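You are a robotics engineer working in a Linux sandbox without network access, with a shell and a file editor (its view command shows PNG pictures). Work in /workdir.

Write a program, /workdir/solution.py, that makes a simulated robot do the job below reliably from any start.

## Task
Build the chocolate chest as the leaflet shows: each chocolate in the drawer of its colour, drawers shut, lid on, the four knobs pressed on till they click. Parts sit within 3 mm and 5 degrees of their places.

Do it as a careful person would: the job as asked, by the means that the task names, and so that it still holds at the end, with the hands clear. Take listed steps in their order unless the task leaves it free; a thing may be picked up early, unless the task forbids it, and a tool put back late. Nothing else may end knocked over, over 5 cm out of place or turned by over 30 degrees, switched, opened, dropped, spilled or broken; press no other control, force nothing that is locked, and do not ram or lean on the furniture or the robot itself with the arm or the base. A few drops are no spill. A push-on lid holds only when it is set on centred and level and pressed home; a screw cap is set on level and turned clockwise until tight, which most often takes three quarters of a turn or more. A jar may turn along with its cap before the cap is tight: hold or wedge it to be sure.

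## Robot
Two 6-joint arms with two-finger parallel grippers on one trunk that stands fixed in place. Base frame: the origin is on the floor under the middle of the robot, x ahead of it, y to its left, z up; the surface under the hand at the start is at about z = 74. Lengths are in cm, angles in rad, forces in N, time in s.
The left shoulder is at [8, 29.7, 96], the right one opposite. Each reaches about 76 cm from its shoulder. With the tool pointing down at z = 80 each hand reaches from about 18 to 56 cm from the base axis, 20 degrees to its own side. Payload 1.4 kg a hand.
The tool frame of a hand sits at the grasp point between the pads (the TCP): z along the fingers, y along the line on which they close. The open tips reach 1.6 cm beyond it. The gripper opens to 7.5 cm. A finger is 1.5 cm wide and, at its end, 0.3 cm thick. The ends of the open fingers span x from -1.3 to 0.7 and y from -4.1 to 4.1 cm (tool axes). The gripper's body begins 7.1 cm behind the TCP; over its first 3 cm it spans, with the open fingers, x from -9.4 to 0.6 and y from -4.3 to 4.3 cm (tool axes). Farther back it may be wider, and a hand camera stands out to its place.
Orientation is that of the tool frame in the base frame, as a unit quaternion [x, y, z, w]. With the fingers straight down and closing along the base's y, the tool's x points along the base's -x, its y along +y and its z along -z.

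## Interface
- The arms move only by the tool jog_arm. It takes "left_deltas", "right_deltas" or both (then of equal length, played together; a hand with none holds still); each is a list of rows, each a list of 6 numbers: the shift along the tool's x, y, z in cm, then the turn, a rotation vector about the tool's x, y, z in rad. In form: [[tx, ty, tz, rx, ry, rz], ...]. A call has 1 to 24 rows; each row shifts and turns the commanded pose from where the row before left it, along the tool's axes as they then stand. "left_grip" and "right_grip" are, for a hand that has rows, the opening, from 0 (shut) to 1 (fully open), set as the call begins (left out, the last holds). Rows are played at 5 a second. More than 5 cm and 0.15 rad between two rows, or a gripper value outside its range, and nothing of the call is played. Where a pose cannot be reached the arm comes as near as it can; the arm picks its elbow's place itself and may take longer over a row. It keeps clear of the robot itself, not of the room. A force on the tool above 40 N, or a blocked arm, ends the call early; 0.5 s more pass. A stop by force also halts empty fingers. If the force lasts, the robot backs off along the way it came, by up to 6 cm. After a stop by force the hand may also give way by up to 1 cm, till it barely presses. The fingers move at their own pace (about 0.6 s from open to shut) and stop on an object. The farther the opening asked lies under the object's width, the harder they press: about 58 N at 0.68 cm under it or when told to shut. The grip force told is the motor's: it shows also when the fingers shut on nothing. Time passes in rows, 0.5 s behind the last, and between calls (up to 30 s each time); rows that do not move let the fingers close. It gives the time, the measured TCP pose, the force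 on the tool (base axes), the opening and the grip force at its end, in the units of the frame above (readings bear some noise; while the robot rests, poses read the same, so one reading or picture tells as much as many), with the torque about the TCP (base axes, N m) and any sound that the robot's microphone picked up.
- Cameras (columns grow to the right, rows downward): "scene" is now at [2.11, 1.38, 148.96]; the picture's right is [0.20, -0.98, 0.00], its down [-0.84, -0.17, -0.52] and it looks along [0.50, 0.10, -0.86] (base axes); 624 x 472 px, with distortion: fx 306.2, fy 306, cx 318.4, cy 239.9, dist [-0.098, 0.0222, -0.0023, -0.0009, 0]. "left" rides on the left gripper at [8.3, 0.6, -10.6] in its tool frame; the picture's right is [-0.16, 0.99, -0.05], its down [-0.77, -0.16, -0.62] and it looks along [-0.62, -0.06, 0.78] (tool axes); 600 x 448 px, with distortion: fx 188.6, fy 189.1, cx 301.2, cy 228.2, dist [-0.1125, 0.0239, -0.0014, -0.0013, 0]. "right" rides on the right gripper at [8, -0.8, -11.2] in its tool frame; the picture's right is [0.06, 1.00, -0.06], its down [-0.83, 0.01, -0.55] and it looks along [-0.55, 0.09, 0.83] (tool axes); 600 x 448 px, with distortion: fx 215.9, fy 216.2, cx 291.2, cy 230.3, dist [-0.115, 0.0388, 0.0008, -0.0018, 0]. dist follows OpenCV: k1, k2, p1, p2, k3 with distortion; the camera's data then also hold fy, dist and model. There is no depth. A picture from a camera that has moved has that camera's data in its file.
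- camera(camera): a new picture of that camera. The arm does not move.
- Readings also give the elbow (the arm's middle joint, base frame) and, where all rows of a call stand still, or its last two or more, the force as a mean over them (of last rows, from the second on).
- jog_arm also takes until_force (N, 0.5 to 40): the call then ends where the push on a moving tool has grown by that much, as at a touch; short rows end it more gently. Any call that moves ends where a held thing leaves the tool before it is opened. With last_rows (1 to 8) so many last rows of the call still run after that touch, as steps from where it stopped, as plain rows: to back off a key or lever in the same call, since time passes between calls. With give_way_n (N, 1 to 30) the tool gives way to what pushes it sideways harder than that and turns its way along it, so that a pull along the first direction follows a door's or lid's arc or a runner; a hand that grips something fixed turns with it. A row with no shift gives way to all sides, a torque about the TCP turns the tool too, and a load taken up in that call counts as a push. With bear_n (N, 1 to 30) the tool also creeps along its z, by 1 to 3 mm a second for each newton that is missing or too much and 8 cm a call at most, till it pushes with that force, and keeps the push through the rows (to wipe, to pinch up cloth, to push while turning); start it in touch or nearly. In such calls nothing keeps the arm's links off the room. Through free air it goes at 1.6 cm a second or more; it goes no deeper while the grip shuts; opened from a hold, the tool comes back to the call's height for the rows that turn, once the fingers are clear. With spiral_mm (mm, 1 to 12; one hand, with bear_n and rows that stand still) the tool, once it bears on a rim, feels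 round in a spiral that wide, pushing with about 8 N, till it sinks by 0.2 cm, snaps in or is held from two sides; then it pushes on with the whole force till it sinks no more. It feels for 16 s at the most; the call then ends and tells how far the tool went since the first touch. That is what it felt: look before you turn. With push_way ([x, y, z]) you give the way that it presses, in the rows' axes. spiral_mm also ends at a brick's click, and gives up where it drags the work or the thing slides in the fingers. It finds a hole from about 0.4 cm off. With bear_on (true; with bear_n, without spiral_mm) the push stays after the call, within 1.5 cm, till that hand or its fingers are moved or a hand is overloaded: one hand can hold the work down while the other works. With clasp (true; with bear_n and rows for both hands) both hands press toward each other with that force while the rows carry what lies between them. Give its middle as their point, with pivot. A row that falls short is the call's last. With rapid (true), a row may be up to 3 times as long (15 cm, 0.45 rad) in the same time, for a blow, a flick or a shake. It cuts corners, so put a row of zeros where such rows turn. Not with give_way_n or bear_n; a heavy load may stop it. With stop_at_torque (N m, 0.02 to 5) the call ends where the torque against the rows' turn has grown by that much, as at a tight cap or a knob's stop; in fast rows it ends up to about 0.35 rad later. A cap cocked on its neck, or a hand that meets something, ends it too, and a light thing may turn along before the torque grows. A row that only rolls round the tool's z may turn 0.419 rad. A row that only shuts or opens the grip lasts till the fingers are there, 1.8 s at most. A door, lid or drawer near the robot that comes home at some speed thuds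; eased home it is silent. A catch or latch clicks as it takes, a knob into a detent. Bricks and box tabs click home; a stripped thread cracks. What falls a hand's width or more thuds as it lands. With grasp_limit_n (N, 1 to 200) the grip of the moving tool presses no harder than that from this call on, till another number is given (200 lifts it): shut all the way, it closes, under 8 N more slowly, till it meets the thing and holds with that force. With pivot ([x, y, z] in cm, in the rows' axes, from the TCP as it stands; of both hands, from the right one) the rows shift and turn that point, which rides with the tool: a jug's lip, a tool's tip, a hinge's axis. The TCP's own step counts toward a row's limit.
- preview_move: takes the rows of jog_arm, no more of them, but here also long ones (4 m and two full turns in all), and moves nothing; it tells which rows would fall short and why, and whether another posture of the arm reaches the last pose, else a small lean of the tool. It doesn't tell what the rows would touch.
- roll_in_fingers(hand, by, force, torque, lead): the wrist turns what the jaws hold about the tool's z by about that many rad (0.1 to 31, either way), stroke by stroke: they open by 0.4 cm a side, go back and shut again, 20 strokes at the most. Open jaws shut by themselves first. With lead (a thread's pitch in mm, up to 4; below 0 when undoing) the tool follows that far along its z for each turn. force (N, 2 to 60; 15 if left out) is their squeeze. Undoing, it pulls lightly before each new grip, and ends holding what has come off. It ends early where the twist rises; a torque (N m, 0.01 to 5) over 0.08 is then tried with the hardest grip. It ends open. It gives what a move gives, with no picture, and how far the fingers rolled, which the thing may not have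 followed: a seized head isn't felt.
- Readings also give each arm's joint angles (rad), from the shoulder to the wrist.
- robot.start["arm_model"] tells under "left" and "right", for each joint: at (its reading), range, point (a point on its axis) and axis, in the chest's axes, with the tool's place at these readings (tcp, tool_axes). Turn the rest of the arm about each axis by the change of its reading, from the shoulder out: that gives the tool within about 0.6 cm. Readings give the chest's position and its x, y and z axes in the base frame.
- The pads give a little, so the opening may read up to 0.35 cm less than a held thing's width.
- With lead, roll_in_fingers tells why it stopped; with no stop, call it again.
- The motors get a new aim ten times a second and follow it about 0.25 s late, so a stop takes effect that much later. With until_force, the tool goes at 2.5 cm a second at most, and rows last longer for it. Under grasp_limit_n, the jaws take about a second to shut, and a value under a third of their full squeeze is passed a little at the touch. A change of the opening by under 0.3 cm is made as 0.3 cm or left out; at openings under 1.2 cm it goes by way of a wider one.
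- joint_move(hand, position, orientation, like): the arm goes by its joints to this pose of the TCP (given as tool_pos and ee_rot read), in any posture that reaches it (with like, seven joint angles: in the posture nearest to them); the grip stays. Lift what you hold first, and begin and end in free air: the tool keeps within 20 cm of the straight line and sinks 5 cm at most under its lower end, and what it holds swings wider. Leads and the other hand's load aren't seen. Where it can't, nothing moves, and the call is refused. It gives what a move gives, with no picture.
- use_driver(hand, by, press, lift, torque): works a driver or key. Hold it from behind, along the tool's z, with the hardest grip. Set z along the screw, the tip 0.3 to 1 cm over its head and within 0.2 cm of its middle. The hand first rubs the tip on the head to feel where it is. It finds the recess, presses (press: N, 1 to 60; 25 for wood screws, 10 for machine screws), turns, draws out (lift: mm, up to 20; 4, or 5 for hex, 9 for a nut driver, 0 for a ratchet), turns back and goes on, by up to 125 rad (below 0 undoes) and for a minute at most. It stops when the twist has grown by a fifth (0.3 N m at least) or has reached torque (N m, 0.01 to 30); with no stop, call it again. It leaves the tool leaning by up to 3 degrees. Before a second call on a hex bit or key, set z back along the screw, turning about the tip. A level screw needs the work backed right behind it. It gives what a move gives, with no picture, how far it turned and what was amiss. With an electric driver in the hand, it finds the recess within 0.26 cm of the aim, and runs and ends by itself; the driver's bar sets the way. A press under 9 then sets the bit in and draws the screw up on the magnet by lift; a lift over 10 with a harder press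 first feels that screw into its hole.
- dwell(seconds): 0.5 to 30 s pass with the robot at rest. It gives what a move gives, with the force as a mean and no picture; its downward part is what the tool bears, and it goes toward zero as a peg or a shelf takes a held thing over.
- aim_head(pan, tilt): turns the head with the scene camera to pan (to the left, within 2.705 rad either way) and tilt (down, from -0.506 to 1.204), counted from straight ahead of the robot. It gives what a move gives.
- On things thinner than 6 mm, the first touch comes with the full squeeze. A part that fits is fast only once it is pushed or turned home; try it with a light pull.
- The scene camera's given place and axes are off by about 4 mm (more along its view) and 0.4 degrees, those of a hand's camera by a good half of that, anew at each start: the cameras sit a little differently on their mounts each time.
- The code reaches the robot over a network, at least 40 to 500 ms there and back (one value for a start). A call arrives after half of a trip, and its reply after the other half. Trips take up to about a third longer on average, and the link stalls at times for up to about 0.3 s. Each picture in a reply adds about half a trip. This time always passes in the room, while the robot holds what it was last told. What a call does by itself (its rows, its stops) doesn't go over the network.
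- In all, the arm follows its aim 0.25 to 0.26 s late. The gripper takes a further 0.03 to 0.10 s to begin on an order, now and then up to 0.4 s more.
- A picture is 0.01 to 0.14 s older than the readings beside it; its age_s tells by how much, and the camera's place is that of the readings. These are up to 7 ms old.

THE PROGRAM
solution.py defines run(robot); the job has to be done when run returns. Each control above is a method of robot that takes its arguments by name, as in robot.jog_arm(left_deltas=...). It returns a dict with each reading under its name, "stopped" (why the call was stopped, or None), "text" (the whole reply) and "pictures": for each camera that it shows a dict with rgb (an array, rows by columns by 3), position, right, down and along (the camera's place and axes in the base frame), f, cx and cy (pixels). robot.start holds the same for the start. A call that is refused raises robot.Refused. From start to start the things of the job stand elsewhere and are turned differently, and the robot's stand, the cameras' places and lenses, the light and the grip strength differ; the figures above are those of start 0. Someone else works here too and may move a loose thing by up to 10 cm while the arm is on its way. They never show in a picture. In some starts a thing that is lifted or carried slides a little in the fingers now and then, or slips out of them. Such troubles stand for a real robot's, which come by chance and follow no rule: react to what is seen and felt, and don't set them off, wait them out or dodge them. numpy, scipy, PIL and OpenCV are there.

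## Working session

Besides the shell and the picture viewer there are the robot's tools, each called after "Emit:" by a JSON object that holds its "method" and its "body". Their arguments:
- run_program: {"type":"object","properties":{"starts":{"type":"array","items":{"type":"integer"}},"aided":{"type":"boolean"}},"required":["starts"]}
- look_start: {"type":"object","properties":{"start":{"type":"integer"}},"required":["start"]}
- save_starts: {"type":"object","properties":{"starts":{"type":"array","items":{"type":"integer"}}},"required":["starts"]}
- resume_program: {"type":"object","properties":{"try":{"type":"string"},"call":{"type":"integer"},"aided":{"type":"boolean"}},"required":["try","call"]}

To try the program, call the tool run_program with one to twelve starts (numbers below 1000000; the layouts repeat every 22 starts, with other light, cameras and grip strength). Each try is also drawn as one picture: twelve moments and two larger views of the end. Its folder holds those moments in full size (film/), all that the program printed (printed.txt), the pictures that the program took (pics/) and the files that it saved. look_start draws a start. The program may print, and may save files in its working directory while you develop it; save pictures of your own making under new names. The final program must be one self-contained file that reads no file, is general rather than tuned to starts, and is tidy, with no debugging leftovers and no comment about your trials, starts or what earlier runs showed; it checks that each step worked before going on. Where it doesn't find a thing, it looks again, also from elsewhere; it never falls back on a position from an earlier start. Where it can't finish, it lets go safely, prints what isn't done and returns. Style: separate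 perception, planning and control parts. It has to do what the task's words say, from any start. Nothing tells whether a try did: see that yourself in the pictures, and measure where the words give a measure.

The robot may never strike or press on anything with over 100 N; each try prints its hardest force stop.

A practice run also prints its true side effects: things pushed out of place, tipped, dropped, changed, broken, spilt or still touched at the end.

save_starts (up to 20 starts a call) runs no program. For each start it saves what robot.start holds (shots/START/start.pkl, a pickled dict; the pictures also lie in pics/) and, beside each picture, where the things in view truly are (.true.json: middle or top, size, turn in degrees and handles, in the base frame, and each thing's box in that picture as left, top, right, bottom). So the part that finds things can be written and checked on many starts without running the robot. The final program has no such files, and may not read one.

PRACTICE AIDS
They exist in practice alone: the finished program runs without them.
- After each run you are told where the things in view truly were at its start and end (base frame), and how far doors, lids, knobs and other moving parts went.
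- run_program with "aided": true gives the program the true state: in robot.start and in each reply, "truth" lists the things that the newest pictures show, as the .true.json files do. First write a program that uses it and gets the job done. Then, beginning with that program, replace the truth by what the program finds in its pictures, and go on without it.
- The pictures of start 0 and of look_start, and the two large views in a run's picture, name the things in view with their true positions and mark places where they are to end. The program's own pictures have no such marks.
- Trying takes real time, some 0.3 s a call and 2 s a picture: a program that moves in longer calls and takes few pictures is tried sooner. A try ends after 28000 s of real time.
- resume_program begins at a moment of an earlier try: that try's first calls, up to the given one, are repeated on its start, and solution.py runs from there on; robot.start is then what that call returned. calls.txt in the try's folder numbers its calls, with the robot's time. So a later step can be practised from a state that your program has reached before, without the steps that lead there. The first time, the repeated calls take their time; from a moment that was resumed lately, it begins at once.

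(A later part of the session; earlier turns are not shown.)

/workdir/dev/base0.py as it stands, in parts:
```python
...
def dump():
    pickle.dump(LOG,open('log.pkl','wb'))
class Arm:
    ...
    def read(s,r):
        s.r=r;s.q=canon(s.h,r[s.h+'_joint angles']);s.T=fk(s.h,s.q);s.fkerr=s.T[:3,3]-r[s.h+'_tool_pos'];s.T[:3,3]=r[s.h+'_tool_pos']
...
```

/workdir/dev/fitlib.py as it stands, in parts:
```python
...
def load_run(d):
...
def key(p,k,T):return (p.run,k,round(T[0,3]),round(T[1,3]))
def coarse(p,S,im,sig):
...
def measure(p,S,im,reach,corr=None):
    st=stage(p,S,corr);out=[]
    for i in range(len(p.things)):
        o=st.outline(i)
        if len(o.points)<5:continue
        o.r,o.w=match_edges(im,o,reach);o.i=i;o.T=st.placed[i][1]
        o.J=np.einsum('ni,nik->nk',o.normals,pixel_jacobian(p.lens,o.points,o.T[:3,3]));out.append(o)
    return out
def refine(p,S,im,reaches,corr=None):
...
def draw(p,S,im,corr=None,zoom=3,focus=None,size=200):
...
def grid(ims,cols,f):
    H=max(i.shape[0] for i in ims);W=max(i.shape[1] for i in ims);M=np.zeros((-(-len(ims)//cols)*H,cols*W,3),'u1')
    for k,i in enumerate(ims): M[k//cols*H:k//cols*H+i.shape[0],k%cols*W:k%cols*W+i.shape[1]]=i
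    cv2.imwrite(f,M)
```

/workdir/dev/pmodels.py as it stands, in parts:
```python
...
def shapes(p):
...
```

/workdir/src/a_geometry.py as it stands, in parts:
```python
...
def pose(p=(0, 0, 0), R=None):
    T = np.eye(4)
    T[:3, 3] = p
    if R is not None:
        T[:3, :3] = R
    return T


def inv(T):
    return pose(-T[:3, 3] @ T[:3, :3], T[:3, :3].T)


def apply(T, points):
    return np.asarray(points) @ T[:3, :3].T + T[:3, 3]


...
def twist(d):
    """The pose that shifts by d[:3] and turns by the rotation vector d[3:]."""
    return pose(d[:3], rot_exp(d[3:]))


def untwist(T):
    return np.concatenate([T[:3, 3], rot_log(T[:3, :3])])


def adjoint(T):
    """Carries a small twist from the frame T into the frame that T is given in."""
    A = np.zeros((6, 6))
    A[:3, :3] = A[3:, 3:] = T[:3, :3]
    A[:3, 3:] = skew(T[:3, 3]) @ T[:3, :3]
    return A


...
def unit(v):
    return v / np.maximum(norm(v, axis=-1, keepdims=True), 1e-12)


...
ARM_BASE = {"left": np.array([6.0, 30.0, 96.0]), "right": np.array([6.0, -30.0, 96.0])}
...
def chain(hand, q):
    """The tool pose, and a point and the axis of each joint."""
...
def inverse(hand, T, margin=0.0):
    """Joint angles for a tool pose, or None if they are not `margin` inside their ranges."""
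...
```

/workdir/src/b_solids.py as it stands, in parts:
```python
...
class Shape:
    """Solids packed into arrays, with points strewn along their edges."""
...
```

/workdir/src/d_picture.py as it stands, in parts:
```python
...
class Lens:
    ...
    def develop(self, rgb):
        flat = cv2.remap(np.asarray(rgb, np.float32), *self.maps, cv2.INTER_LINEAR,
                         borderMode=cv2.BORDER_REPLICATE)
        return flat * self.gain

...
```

View /workdir/tmp/a.png

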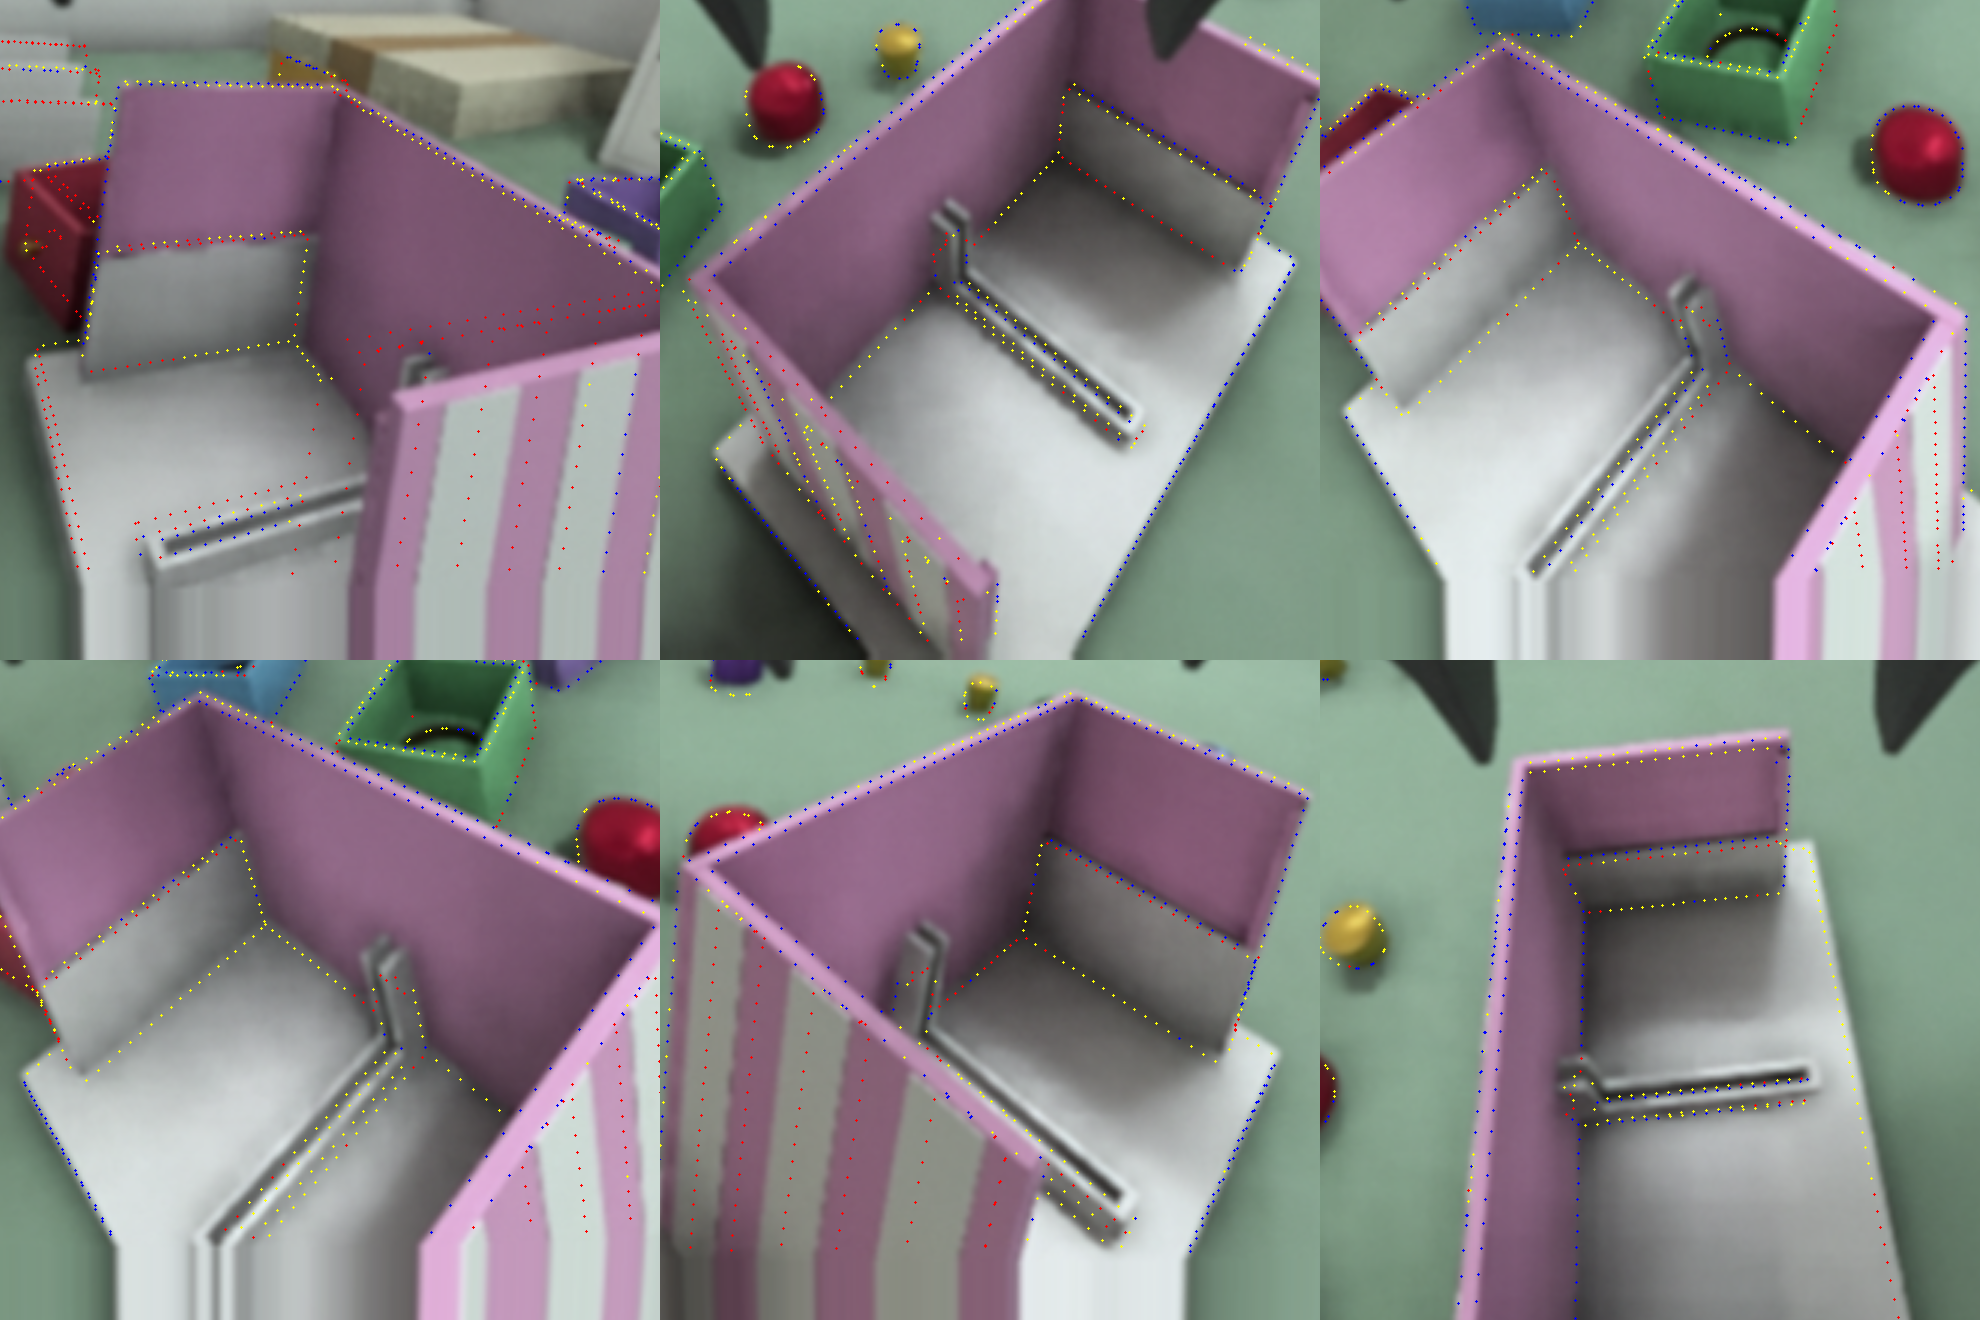

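```bash
cd /workdir; cat > dev/ba.py <<'E'
exec(open('/workdir/dev/fitlib.py').read())
RUNS=['runs/008_start143','runs/008_start108','runs/008_start5','runs/006_start1','runs/006_start13','runs/006_start4','runs/006_start16']
pics=sum((load_run(r) for r in RUNS),[])
pics=[p for p in pics if p.tag!='other']
P=dict(P0);P.update(s1=-2.85,sw=1.15,vh=3.8,gh=1.1);corr={}
if os.path.exists('tmp/ba.pkl'):
    Pold,corr,Cs=pickle.load(open('tmp/ba.pkl','rb'));P.update(Pold)
    for p,c in zip(pics,Cs):p.C,p.n,p.frac=c[:3]
for a in sys.argv[2:]:k,v=a.split('=');P[k]=float(v)
def acquire(S):
    for p in pics:
        if getattr(p,'frac',0)>0.68:continue
        im=p.lens.develop(p.rgb);best=(getattr(p,'n',0),getattr(p,'frac',0),p.C)
        for sig in ([.5]*3+[.04]*3,[1]*3+[.06]*3):
            p.C=p.C0.copy();p.frac=0
            if p.cam!='scene':coarse(p,S,im,sig)
            refine(p,S,im,(8,5,3))
            if p.n>best[0]:best=(p.n,p.frac,p.C)
            if p.frac>.68:break
        p.n,p.frac,p.C=best
names=list(P);NP=len(names)
for step in sys.argv[1]:
    raw=shapes(P);S={k:Shape(v) for k,v in raw.items()}
    if step=='a':acquire(S);continue
    reach=int(step)
    D={k:[np.zeros((NP,)+s.corners.shape) for s in v] for k,v in raw.items()}
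    for j,n in enumerate(names):
        for k,v in shapes({**P,n:P[n]+1e-4}).items():
            for i,s in enumerate(v):D[k][i][j]=(s.corners-raw[k][i].corners)/1e-4
    keys=sorted({key(p,k,T) for p in pics for k,T in p.things});ki={k:NP+4*i for i,k in enumerate(keys)};N=NP+4*len(keys)
    H=np.zeros((N,N));g=np.zeros(N);back=[];res={}
    for p in pics:
        if p.n<60 or p.frac<0.42:continue
        im=p.lens.develop(p.rgb);refine(p,S,im,(reach,),corr);O=measure(p,S,im,reach,corr);A=[];cols=list(range(NP))
        if not O: continue
        for m,o in enumerate(O):
            k,T=p.things[o.i];loc=apply(inv(o.T),o.points)/p.s;dP=np.zeros((len(loc),NP,3))
            for i in np.unique(o.owner):
                s=raw[k][i];w=o.owner==i
                if s.is_round:dP[w]=D[k][i][:,norm(loc[w][:,None]-s.corners,axis=2).argmin(1)].transpose(1,0,2)
                else:
                    u=((loc[w]-s.corners[0])/(s.corners[7]-s.corners[0]))[:,None];dP[w]=D[k][i][:,0]*(1-u)+D[k][i][:,7]*u
            a=np.zeros((len(loc),NP+4*len(O)+6));a[:,:NP]=np.einsum('nk,njk->nj',o.J[:,:3]@o.T[:3,:3]*p.s,dP)
            a[:,NP+4*m:NP+4*m+4]=(o.J[:,:6]@adjoint(o.T))[:,[0,1,2,5]];a[:,-6:]=o.J[:,:6];A.append(a);cols+=range(ki[key(p,k,T)],ki[key(p,k,T)]+4)
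            o.w=o.w*np.clip(p.lens.f/o.points[:,2]/14,0,1)**2
            res.setdefault(k.split()[-1],[]).append(o.r[o.w>.3])
        A=np.vstack(A);r,w=(np.concatenate([getattr(o,a) for o in O]) for a in 'rw');W=w/(1+(r/(reach/3))**2)**(1 if reach>3 else 2)
        h=A.T*W@A;b=A.T*W@r;hc=np.linalg.inv(h[-6:,-6:]+np.diag([2,2,2,500,500,500]));B=h[:-6,-6:]
        H[np.ix_(cols,cols)]+=h[:-6,:-6]-B@hc@B.T;g[cols]+=b[:-6]-B@hc@b[-6:];back.append((p,cols,hc,B,b[-6:]))
    H[:NP,:NP]+=np.eye(NP)*300
    for k,i in ki.items():
        pr=np.array([1,1,10,0])*3000+[0,0,0,3e5]
        if 'drawer' in k[1]:pr[1]=300
        H[i:i+4,i:i+4]+=np.diag(pr);g[i:i+4]-=pr*untwist(corr.get(k,np.eye(4)))[[0,1,2,5]]
    d=np.linalg.solve(H,g)*1.3
    for j,n in enumerate(names):P[n]+=float(np.clip(d[j],-.2,.2))
    P['sth']=max(P['sth'],0.01)
    for k,i in ki.items():corr[k]=corr.get(k,np.eye(4))@twist(np.array([*d[i:i+3],0,0,d[i+3]]))
    for p,cols,hc,B,b in back:p.C=p.C@inv(twist(hc@(b-B.T@d[cols])))
    print(step,len(back),np.median([p.frac for p in pics]).round(2),{k:float(np.median(abs(np.concatenate(v))).round(2)) for k,v in res.items()},flush=True)
print(' '.join(f'{n}={P[n]:.2f}'+('*' if abs(d[j])>.015 else '') for j,n in enumerate(names)))
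pickle.dump((P,corr,[(p.C,p.n,p.frac,getattr(p,'H',None),p.run,p.cam,p.C0,p.q,p.T,p.cmd) for p in pics]),open('tmp/ba.pkl','wb'))
S={k:Shape(v) for k,v in shapes(P).items()}
for name,foc,size,zoom in (('a',['carcass']*6,220,3),('b',['drawer']*4+['shelf']*4+['lid']*2+['divider']*2,120,4)):
    ims=[];used=set()
    for f in foc:
        def sc(p):
            if p.frac<.5 or id(p) in used or (p.run,f) in used:return 0
            return max([0]+[p.lens.f/v[2]*(abs(v[0]/v[2])<.6)*(-.7<v[1]/v[2]<-.1) for k,T in p.things if f in k for v in [apply(inv(p.C)@T,[0,0,2])] if v[2]>1])
        p=max(pics,key=sc);used|={id(p),(p.run,f)};th=p.things
        v=lambda T:apply(inv(p.C)@T,[0,0,2])
        p.things=sorted(th,key=lambda t:(abs(v(t[1])[0]/v(t[1])[2])<.6)*(-.7<v(t[1])[1]/v(t[1])[2]<-.1)/v(t[1])[2])
        ims.append(draw(p,S,p.lens.develop(p.rgb),corr,zoom,f,size))
    grid(ims,3 if name=='a' else 4,f'tmp/{name}.png')
E
time python3 dev/ba.py a6655a443
```

```text
6 301 0.53 {'carcass': 0.69, 'divider': 0.52, 'shelf': 0.34, 'lid': 0.52, 'drawer': 0.71, 'chocolate': 0.48, 'knob': 0.55}
6 295 0.69 {'carcass': 0.29, 'divider': 0.32, 'shelf': 0.23, 'lid': 0.28, 'drawer': 0.45, 'chocolate': 0.22, 'knob': 0.27}
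5 295 0.7 {'carcass': 0.24, 'divider': 0.35, 'shelf': 0.21, 'lid': 0.24, 'drawer': 0.41, 'chocolate': 0.21, 'knob': 0.26}
5 295 0.7 {'carcass': 0.24, 'divider': 0.3, 'shelf': 0.2, 'lid': 0.24, 'drawer': 0.39, 'chocolate': 0.21, 'knob': 0.25}
4 339 0.72 {'carcass': 0.23, 'divider': 0.27, 'shelf': 0.2, 'lid': 0.24, 'drawer': 0.38, 'chocolate': 0.21, 'knob': 0.26}
Still running in the background as job /tmp/bash_jobs.1000/65bb56f0136f (pid 1958).
```

```bash
tail -3 /tmp/bash_jobs.1000/65bb56f0136f/stdout; cat /tmp/bash_jobs.1000/65bb56f0136f/stderr
```

```text
4 339 0.72 {'carcass': 0.22, 'divider': 0.22, 'shelf': 0.19, 'lid': 0.24, 'drawer': 0.34, 'chocolate': 0.21, 'knob': 0.25}
3 339 0.73 {'carcass': 0.22, 'divider': 0.2, 'shelf': 0.18, 'lid': 0.23, 'drawer': 0.32, 'chocolate': 0.2, 'knob': 0.25}
bx=7.49 by=4.62 bh=0.70 wx=6.47 wt=0.33 wf=-3.38 wb=3.82 wh=8.95 lt=0.03 lh=4.15* pt=0.20 pd=0.25* ph=8.50 gi=0.17 go=0.40 gh=1.36 gf=-3.39 gfi=-3.14 vh=4.14 vd=0.80 dx=2.67 dy=3.38* dh=3.20 dt=0.21* df=0.32 db=0.20* dfl=0.24 pr=0.20 pl=0.47 pz=1.61 rr=1.73 rh=0.92 ry=0.06 sx=6.10 sy=3.21 sh=3.72 st=0.22 sf=0.17* sc=0.36 sch=3.69 lx=6.86 ly=4.00 lz=1.02 lr=0.70 vt=0.16 vl=3.21 vz=3.34 cr=1.36 cr0=1.32 ch=2.18 c1=1.41 c2r=1.19 c3r=0.76* kr=0.85 kn=0.73 kh=1.75 k1=0.77 k2=1.59 tx=1.50 ty=4.30 tz=0.60 tro=0.55 tri=0.20 trl=3.70 trh=1.50 s1=-2.79 sw=1.25 sp=2.37 r1=-5.57 rw=1.25 rp=2.47 sth=0.01

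real	10m35.093s
user	10m21.855s
sys	0m2.073s
```

View /workdir/tmp/a.png

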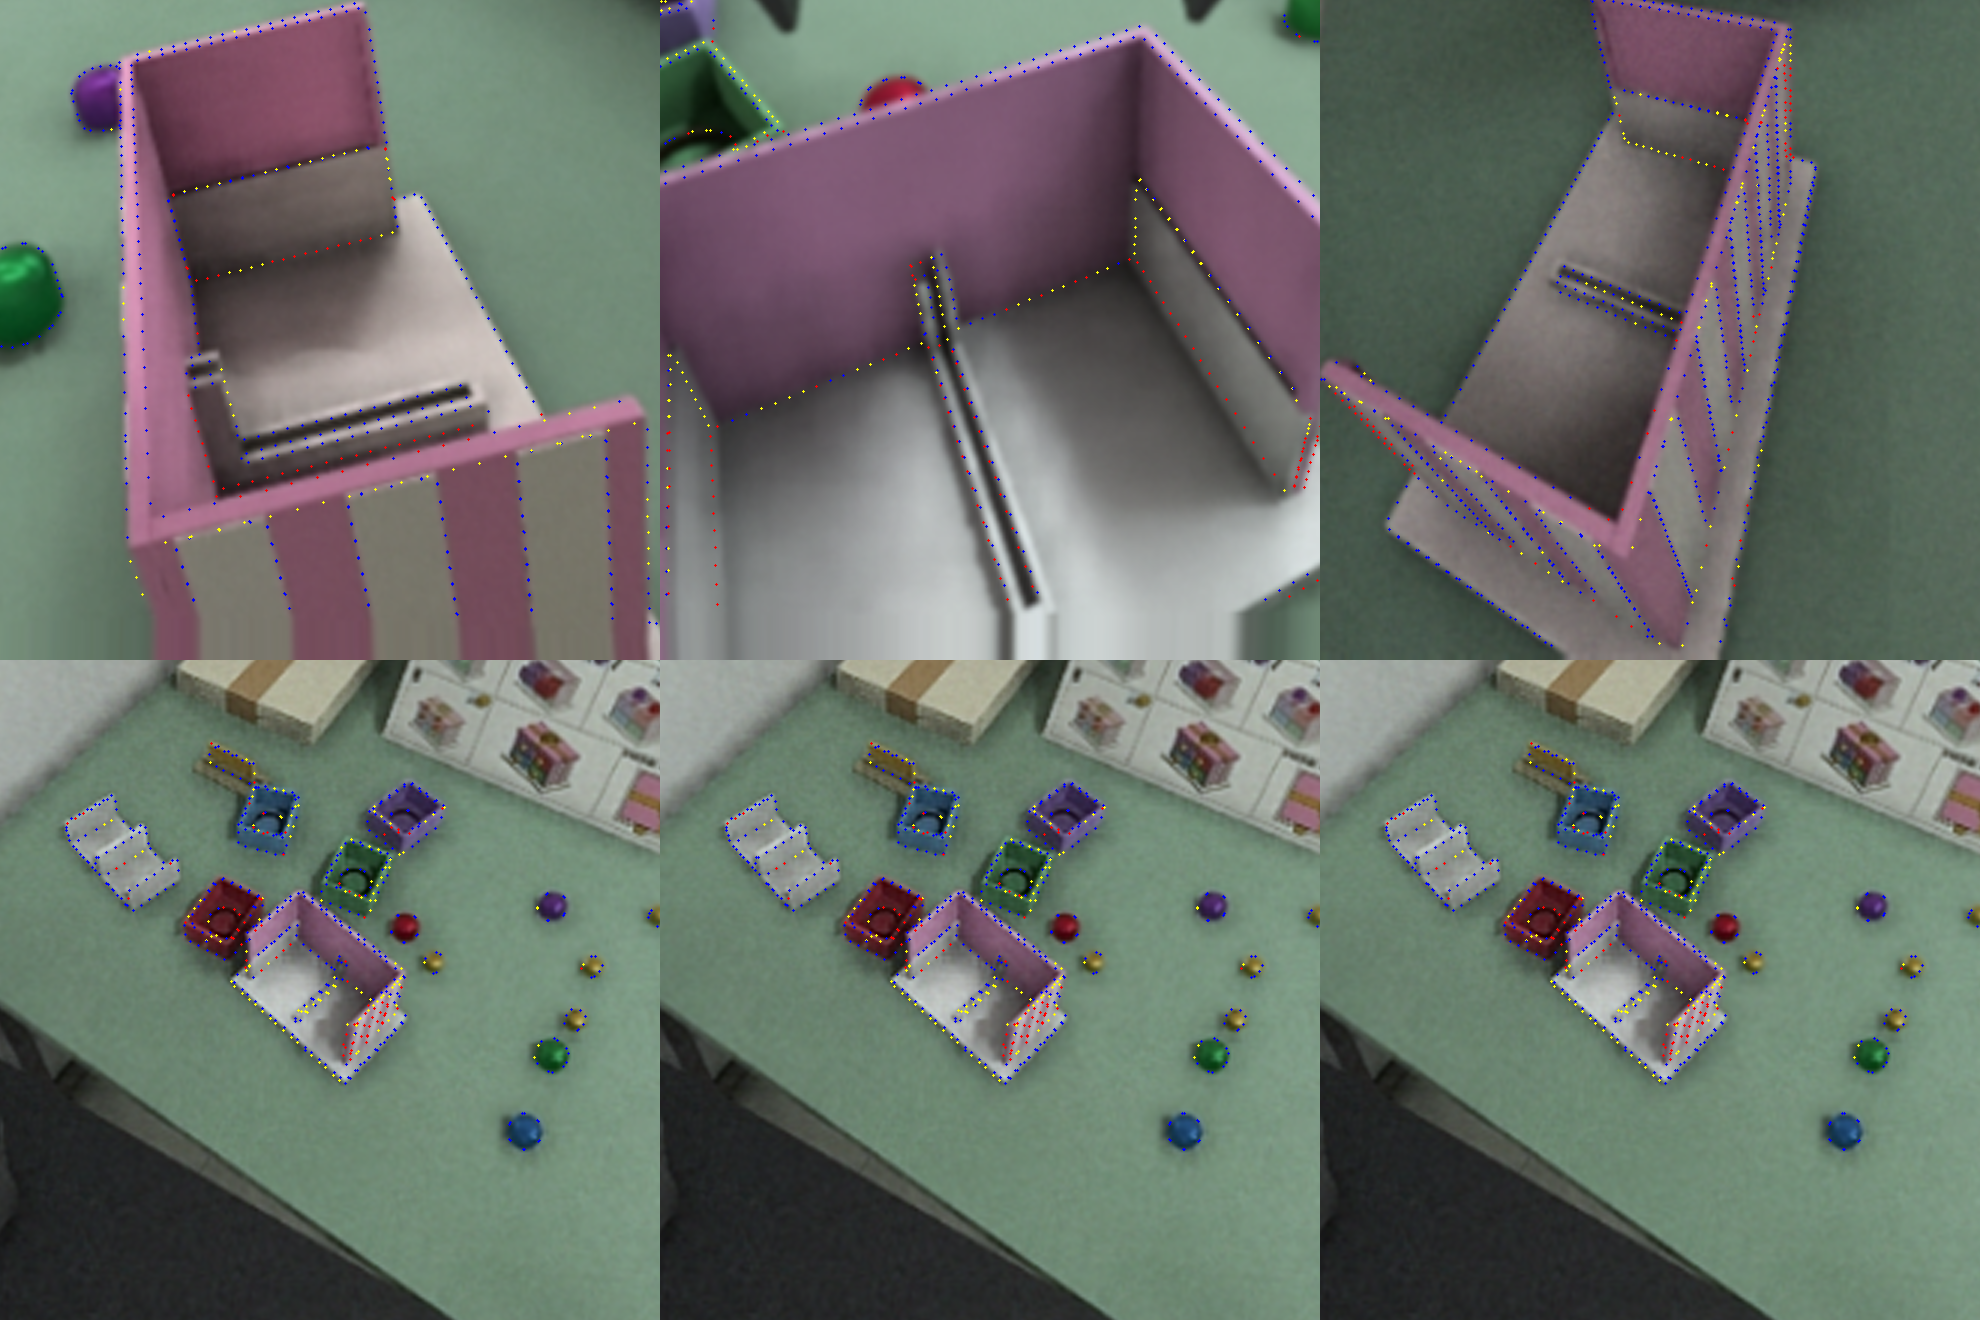

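View /workdir/tmp/b.png

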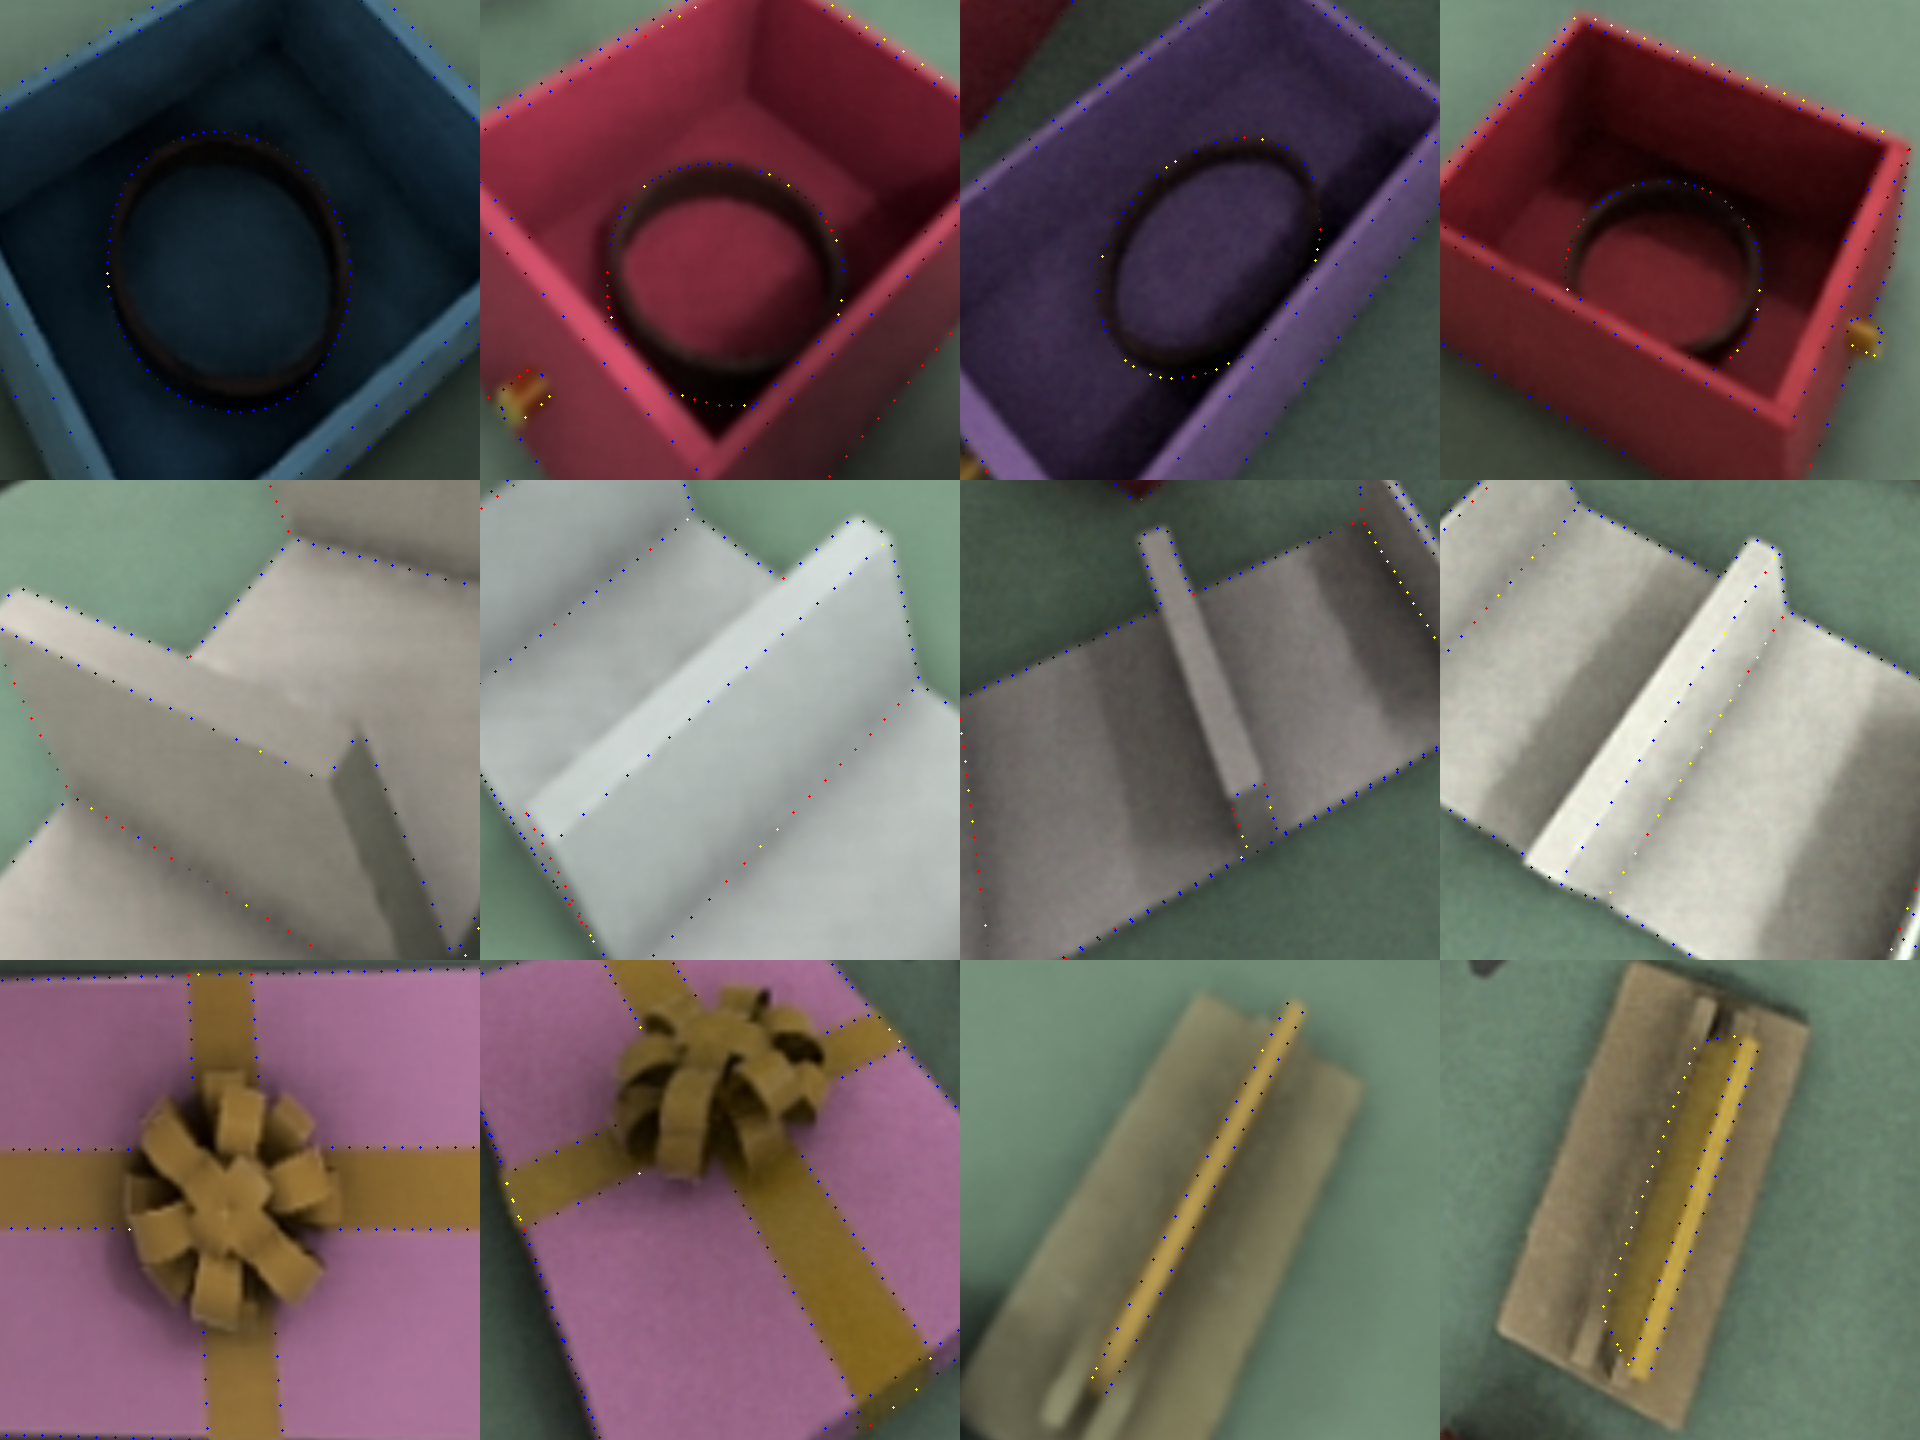

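```bash
cd /workdir; cat > dev/armerr.py <<'E'
exec(open('/workdir/dev/lib.py').read())
P,corr,Cs=pickle.load(open('tmp/ba.pkl','rb'))
G={};prev={}
for C,n,frac,H,run,cam,C0,q,T,cmd in Cs:
    if cam=='scene':
        continue
    if frac>0.62 and n>150:G.setdefault((run,cam),[]).append((C,H,C0,q,T,inverse(cam,cmd)))
def grav(h,q):
    T,p,a=chain(h,q)
    ms=[(1.3,(p[1]+p[2])/2,1),(1.0,(p[2]+p[3])/2,2),(0.45,(p[3]+p[4])/2,3),(0.4,p[4],4),(0.8,apply(T,[-3.5,0,-10]),5)]
    return np.array([sum(np.cross(c-p[j],-Z*9.81*m)@a[j] for m,c,l in ms if l>=j)/100 for j in range(6)])
def feats(h,q,qc,C0,T,kinds):
    _,p,a=chain(h,q);S=np.vstack([np.cross(p,a).T,a.T]);Ad=adjoint(inv(C0));J=Ad@S;g=grav(h,q)
    F={'off':(J,[.05]*6),'mount':(np.eye(6),[.2]*3+[.004]*3),'sag':((J*g)[:,1:],[.01,.01,.03,.03,.03]),'lash':((J*np.tanh(g/0.1))[:,1:],[.01]*5),
       'dir':(J*np.clip((qc-q)/0.004,-1,1),[.005]*6),'base':(Ad@adjoint(pose(ARM_BASE[h])),[.5]*3+[.01]*3),'tool':(Ad@adjoint(T),[.5]*3+[.04]*3),
       'gain':(J*(q-[0,.6,-.2,-.7,0,0]),[.02]*6),'sin':(np.hstack([J*np.sin(q),J*np.cos(q)]),[.01]*12),
       'len':(Ad@np.vstack([unit(np.diff(p[1:5],axis=0)).T,np.zeros((3,3))]),[.3]*3)}
    return np.hstack([F[k][0] for k in kinds]),np.concatenate([F[k][1] for k in kinds])
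def fit(kinds,show=False):
    R=[];X_=[]
    for (run,h),rows in G.items():
        if len(rows)<12:continue
        A=[];b=[];W=[];Ad=[]
        for C,H,C0,q,T,qc in rows:
            a,s=feats(h,q,qc,C0,T,kinds);A.append(a);b.append(untwist(inv(C0)@C));W.append(np.linalg.inv(np.linalg.inv(H)*1+np.diag([.04]*3+[.0015]*3)**2));Ad.append(adjoint(inv(T)@C0))
        w=np.ones(len(A))
        for it in range(4):
            x=np.linalg.solve(sum(k*a.T@W_@a for k,a,W_ in zip(w,A,W))+np.diag(1/s**2),sum(k*a.T@W_@y for k,a,W_,y in zip(w,A,W,b)))
            r=[y-a@x for a,y in zip(A,b)];m=np.array([e@W_@e for e,W_ in zip(r,W)]);w=1/(1+m/np.median(m)/3)
        r=np.array([ad@e for ad,e in zip(Ad,r)]);R.append(r);X_.append(x)
        if show:print(run[-8:],h[0],len(rows),(x*np.where(s>.1,10,1000)).round().astype(int))
    print(kinds,'resid at TCP mm,mrad',(np.median(abs(np.vstack(R)),0)*1.48*([10]*3+[1000]*3)).round(1))
if __name__=='__main__':
  for k in (['mount'],['tool'],['off','mount'],*[['off','mount',e] for e in ('sag','lash','dir','base','tool','gain','sin','len')],['off','mount','sag','lash'],['off','mount','sag','lash','dir'],['off','mount','sag','lash','dir','base','tool','gain','len']):fit(k)
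  fit(['off','mount','sag','lash','dir'],True)
E
python3 dev/armerr.py
```

```text
['mount'] resid at TCP mm,mrad [ 3.9  3.   2.6 26.7 25.9  9.1]
['tool'] resid at TCP mm,mrad [ 3.9  2.9  2.5 26.2 25.9  8.7]
['off', 'mount'] resid at TCP mm,mrad [2.8 2.2 1.5 4.6 4.3 4.1]
['off', 'mount', 'sag'] resid at TCP mm,mrad [2.2 1.7 1.4 4.6 4.8 3.5]
['off', 'mount', 'lash'] resid at TCP mm,mrad [2.8 1.9 1.6 4.5 4.  3.4]
['off', 'mount', 'dir'] resid at TCP mm,mrad [2.4 1.5 1.5 4.2 3.9 3.2]
['off', 'mount', 'base'] resid at TCP mm,mrad [0.8 0.8 0.5 2.4 2.6 3.3]
['off', 'mount', 'tool'] resid at TCP mm,mrad [2.8 2.2 1.5 4.5 4.3 4.1]
['off', 'mount', 'gain'] resid at TCP mm,mrad [1.5 1.3 1.2 4.8 4.6 4.1]
['off', 'mount', 'sin'] resid at TCP mm,mrad [1.4 1.3 1.1 4.4 4.8 3.9]
['off', 'mount', 'len'] resid at TCP mm,mrad [2.2 1.7 1.2 4.5 4.3 3.7]
['off', 'mount', 'sag', 'lash'] resid at TCP mm,mrad [2.3 1.7 1.4 4.8 4.4 3.4]
['off', 'mount', 'sag', 'lash', 'dir'] resid at TCP mm,mrad [1.8 1.4 1.2 4.1 4.7 2.9]
['off', 'mount', 'sag', 'lash', 'dir', 'base', 'tool', 'gain', 'len'] resid at TCP mm,mrad [0.4 0.3 0.3 1.3 1.3 1.3]
start143 l 34 [ -8  46 -55  49  43  43  -1  -2   0   0  -1  -1  -2   3  -5  -3  -4   2  -2   5   0  -5  -7  -1   0   0  -1  -2]
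start143 r 15 [  4  -6  99 -30 -15  -1   1   1   0  -3   3   2   0 -12   8   3  11   0   4  -1   1  13  -3  -1   0   0  -1  -2]
start108 r 15 [ 29 -75  72 -65 -23  14   3  -7  -2   0 -10  -9   3  -8  12  26   0  -3   3   2  -2   0  -2   0  -1  -1   0  -1]
8_start5 l 35 [  4  59 -81  63  18   9  -1  -4  -1   1  -1   0  -3   7   4 -35   7   2  -3  -1   8   9 -11  -1  -3  -2  -2   0]
6_start1 l 15 [   9  181 -228  171  -18   14    0   -3   -3    3    1    0   -7   18    1  -12  -10    7   -9   -7    9  -11   -9    0    6    6   -1   -3]
_start13 r 18 [ -1 -36   0 -59  11 -18   4   3  -2  -3  -2  -4   2  10 -40  -4   1  -1   0   7   1   2  -2   0  -1   0  -2  -1]
6_start4 l 31 [ 37  -6  55  17 -74  10  -1   0  -2  -4   2   0   1 -13 -14  50  -1   0   2  10 -10  -2  -3   1   2  -1  -1  -1]
_start16 l 18 [  3  11 -11  24  22  32   1   1   4  -3  -1  -1   0  -1  13 -17   3   0   0   0   2   3  -2  -1   0   0  -1  -2]
_start16 r 32 [ -9   3 -16   6  18  58   2   0  -4  -6   2   0   1   2  17  10   2   0  -1  -1  -1   2  -3  -1   1   1   0  -1]
['off', 'mount', 'sag', 'lash', 'dir'] resid at TCP mm,mrad [1.8 1.4 1.2 4.1 4.7 2.9]
```

```bash
cd /workdir; sed -i "s/'base':(Ad@adjoint(pose(ARM_BASE\[h\])),\[.5\]\*3+\[.01\]\*3)/'base':(Ad[:,:3],[1.5]*3),'brot':((Ad@adjoint(pose(ARM_BASE[h])))[:,3:5],[.01]*2)/; s/frac>0.62 and n>150/frac>0.58 and n>120/" dev/armerr.py; python3 - <<'E'
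import sys;sys.path.insert(0,'dev')
from armerr import *
B=['off','mount','base']
fit(B)
for e in ('brot','sag','lash','dir','tool','gain','sin','len'):fit(B+[e])
B+=['lash','dir']
fit(B)
for e in ('brot','sag','tool','gain','sin','len'):fit(B+[e])
fit(B+['sag'],True)
E
```

```text
['off', 'mount', 'base'] resid at TCP mm,mrad [1.  0.9 0.8 3.8 3.9 3.6]
['off', 'mount', 'base', 'brot'] resid at TCP mm,mrad [0.8 0.8 0.5 2.5 2.4 3.3]
['off', 'mount', 'base', 'sag'] resid at TCP mm,mrad [0.7 0.7 0.7 3.2 3.2 3. ]
['off', 'mount', 'base', 'lash'] resid at TCP mm,mrad [0.9 0.9 0.8 3.3 3.4 2.8]
['off', 'mount', 'base', 'dir'] resid at TCP mm,mrad [0.7 0.6 0.7 3.  3.5 2.1]
['off', 'mount', 'base', 'tool'] resid at TCP mm,mrad [1.  0.9 0.8 3.9 3.9 3.6]
['off', 'mount', 'base', 'gain'] resid at TCP mm,mrad [0.7 0.7 0.7 3.1 3.3 2.7]
['off', 'mount', 'base', 'sin'] resid at TCP mm,mrad [0.7 0.7 0.7 2.9 3.2 2.4]
['off', 'mount', 'base', 'len'] resid at TCP mm,mrad [0.7 0.7 0.7 3.4 3.9 3.6]
['off', 'mount', 'base', 'lash', 'dir'] resid at TCP mm,mrad [0.6 0.6 0.6 2.7 3.7 1.9]
['off', 'mount', 'base', 'lash', 'dir', 'brot'] resid at TCP mm,mrad [0.4 0.4 0.4 1.6 1.4 1.2]
['off', 'mount', 'base', 'lash', 'dir', 'sag'] resid at TCP mm,mrad [0.5 0.5 0.6 2.5 3.  1.8]
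['off', 'mount', 'base', 'lash', 'dir', 'tool'] resid at TCP mm,mrad [0.6 0.6 0.6 2.7 3.7 1.9]
['off', 'mount', 'base', 'lash', 'dir', 'gain'] resid at TCP mm,mrad [0.5 0.5 0.6 2.6 3.1 1.8]
['off', 'mount', 'base', 'lash', 'dir', 'sin'] resid at TCP mm,mrad [0.5 0.5 0.6 2.5 3.  1.7]
['off', 'mount', 'base', 'lash', 'dir', 'len'] resid at TCP mm,mrad [0.4 0.5 0.6 2.7 3.5 2. ]
start143 l 34 [-11 -29   5  57  44  46  -1   2  -2   1  -1  -1  13  -2 -10  -1   0   4   3   0  -2  -1   0   0  -2  -2   1   0  -2 -26   0]
start143 r 15 [  0 -54 123  -7 -15   3   0   3  -1  -3   4   3   0   3 -15  -2   5   0   2  12  -3  -1   0   1  -1  -2   3 -19  23  -2  10]
start108 r 15 [  1 -24  -8 -53 -24  37   2  -1  -4  -3   0  -1 -15   3  -2  -1   0  -1   1   1  -3   0  -1  -1   0  -1   1   1   8   5   1]
8_start5 l 35 [ -2  -6  -2  39  17  16   0  -1  -3   0   0   0  15  -1   1   0   0   2   3   0  -3   0  -2   0  -2   0   0   5  -3 -10   0]
8_start5 r 14 [-15   6 -30  53  27  15   1  -2   2  -2   0  -1   9   0  -4   0  -1   2   1  -9  -3  -1   0   0  -1  -3   0   6   0  16  -8]
6_start1 l 15 [  12 -119  -36  273  -16    7    3   -2    3   -4   -3   -4   23   -3  -46   -5   -1    1    2   -7   -4    0    3    2   -2   -4    7   -8   10    4   -7]
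_start13 l 14 [  3 -15  -4  62  10  -8   2   0   0  -2   2   0  11  -4  -7  -1   0   3   2  -1  -3  -1   1   1   0  -1   1  -1   5 -11  -1]
_start13 r 18 [ -8  -9 -26 -32  12 -10   4   1   0  -2  -2  -3  -8   0  -1   0  -1   5   3  -1  -3   0   0   0  -2  -1   1   5 -11 -15  -1]
6_start4 l 32 [ 23 -25  28  25 -74  24  -1   3  -4  -4   1   1   6   6  -6  -1   1   3  -3   0  -3  -1   0   0  -1  -1   1  -5   6  13   0]
_start16 l 26 [ -6 -21  10  29  21  41   0   1   2  -3  -1  -1   6   1  -7  -1   0   2   2   7  -2   0   0  -1  -1  -2   1  -1   9 -19   6]
_start16 r 32 [ -9  -8 -17  -1  17  58   2   1  -4  -7   2   0   2   2  -1   0  -1  -1   0   4  -2  -1   0   0  -1  -1   1   6  15   1   3]
['off', 'mount', 'base', 'lash', 'dir', 'sag'] resid at TCP mm,mrad [0.5 0.5 0.6 2.5 3.  1.8]
```

```bash
cd /workdir; python3 - <<'E'
import sys;sys.path.insert(0,'dev')
from armerr import *
B=['off','mount','base','brot','dir']
fit(B)
for e in ('lash','sag','gain','len'):fit(B+[e])
fit(B+['lash','sag','gain'])
fit(B+['lash','sag'],True)
for C,n,frac,H,run,cam,C0,q,T,cmd in Cs:
    if cam=='scene' and run[-2:] in('43','t5','16','13'): print(run[-4:],(untwist(inv(C0)@C)*([10]*3+[1000]*3)).round(),n)
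E
```

```text
['off', 'mount', 'base', 'brot', 'dir'] resid at TCP mm,mrad [0.5 0.5 0.4 1.8 1.8 1.6]
['off', 'mount', 'base', 'brot', 'dir', 'lash'] resid at TCP mm,mrad [0.4 0.4 0.4 1.6 1.4 1.2]
['off', 'mount', 'base', 'brot', 'dir', 'sag'] resid at TCP mm,mrad [0.4 0.4 0.3 1.3 1.3 1.1]
['off', 'mount', 'base', 'brot', 'dir', 'gain'] resid at TCP mm,mrad [0.4 0.4 0.3 1.4 1.6 1.3]
['off', 'mount', 'base', 'brot', 'dir', 'len'] resid at TCP mm,mrad [0.4 0.4 0.4 1.8 1.8 1.5]
['off', 'mount', 'base', 'brot', 'dir', 'lash', 'sag', 'gain'] resid at TCP mm,mrad [0.3 0.4 0.3 1.3 1.2 1.1]
start143 l 34 [-10   9  -5  52  39  46  -1   0  -1  -3  -1   0  11  -1  -6  -2 -27  -2  -1   0   0  -2  -1   0   0   3   4   3   1   1   3   1   3]
start143 r 15 [ -1  -6  16 -16   6  -8   0   1   0  -3   2   1  -2  -1  -2  -8 -22  -3  -1   0   0  -1  -1   0   1  -1   1   1   1  -1   7   3   1]
start108 r 15 [  0 -23  -4 -53 -19  36   2  -1  -4  -3   0  -1 -15   3  -2  -2  -4  -4   0  -1   0   0  -1  -1   0  -1   1   5   1   0   8   6   5]
8_start5 l 35 [ -2   5   3  49  11  17   0  -1  -3  -2   1   1  14  -1  -2   3 -16  -3   0   0   0  -1  -1   0   0   3   0   3   1   2   2  14   3]
8_start5 r 14 [-15   0   1  54  42   8   1  -2   1  -2  -1  -1   9  -1  -6  -7 -14  -3  -1   0   0  -1  -1   0   0   2   2  -3   1  -1   3   8  -3]
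6_start1 l 15 [  13 -100  -40  271  -14    6    3   -2    3   -6   -3   -3   22   -3  -45   -3   -9   -4   -1    2    2   -2   -4   -4   -2    2    2   -4    6   -7    7    6   -4]
_start13 l 14 [  3   2  -5  57  13  -8   2   0   0  -1   1   0  11  -4  -6   2 -17  -3  -1   1   1   0  -1   0   0   3   2  -5   1   0   5   6  -4]
_start13 r 18 [ -8  -5  -2 -27  18 -11   4   1   0  -2  -1  -3  -8   0  -3  -2 -11  -3   0   0   0  -1   0   0   0   4   4   2   1  -1  -1  -6   2]
6_start4 l 32 [ 23  -8   9  19 -80  24  -1   2  -4  -4   1   2   5   6  -4   3 -15  -3   0   1   0  -1  -1   0   0   2   2   3   1  -1   8   5   3]
_start16 l 26 [ -5 -15  13  29  15  41   0   1   2  -1  -1  -1   6   1  -7   1 -14  -2  -1   0  -1  -1  -1  -1   1   2   2   2   2  -2  10  -6   2]
_start16 r 32 [ -7   7  -3   5  22  56   2   0  -4  -7   3   0   2   1  -2  -1 -12  -3  -1   0   0  -1  -1   0   0  -1   1   3   0   1  14   7   2]
['off', 'mount', 'base', 'brot', 'dir', 'lash', 'sag'] resid at TCP mm,mrad [0.4 0.4 0.3 1.3 1.2 1.1]
t143 [-1.  4. -4.  7.  2. -1.] 573
t143 [ 0.  3. -4.  6.  2.  0.] 557
t143 [-1.  3. -4.  6.  2.  0.] 549
t143 [ 5.  5. -5.  8. -5.  2.] 266
art5 [-3.  6.  4.  9. -2. -0.] 756
art5 [-2.  4.  3.  7. -3.  2.] 750
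art5 [-1.  5.  4.  8. -3.  1.] 709
art5 [-1.  6.  3. 10. -4.  0.] 566
rt13 [ 7.  7. -2.  1.  0. -8.] 745
rt13 [ 6.  4. -0. -2. -0. -7.] 826
rt13 [ 5.  2. -1. -4.  1. -8.] 764
rt13 [ 5.  1. -0. -5.  1. -8.] 474
rt16 [-0.  4. -8.  0.  8.  3.] 776
rt16 [ 0.  3. -8. -0.  8.  4.] 732
rt16 [ 1.  4. -8.  0.  6.  4.] 720
rt16 [ 1.  3. -8. -1.  7.  4.] 576
```

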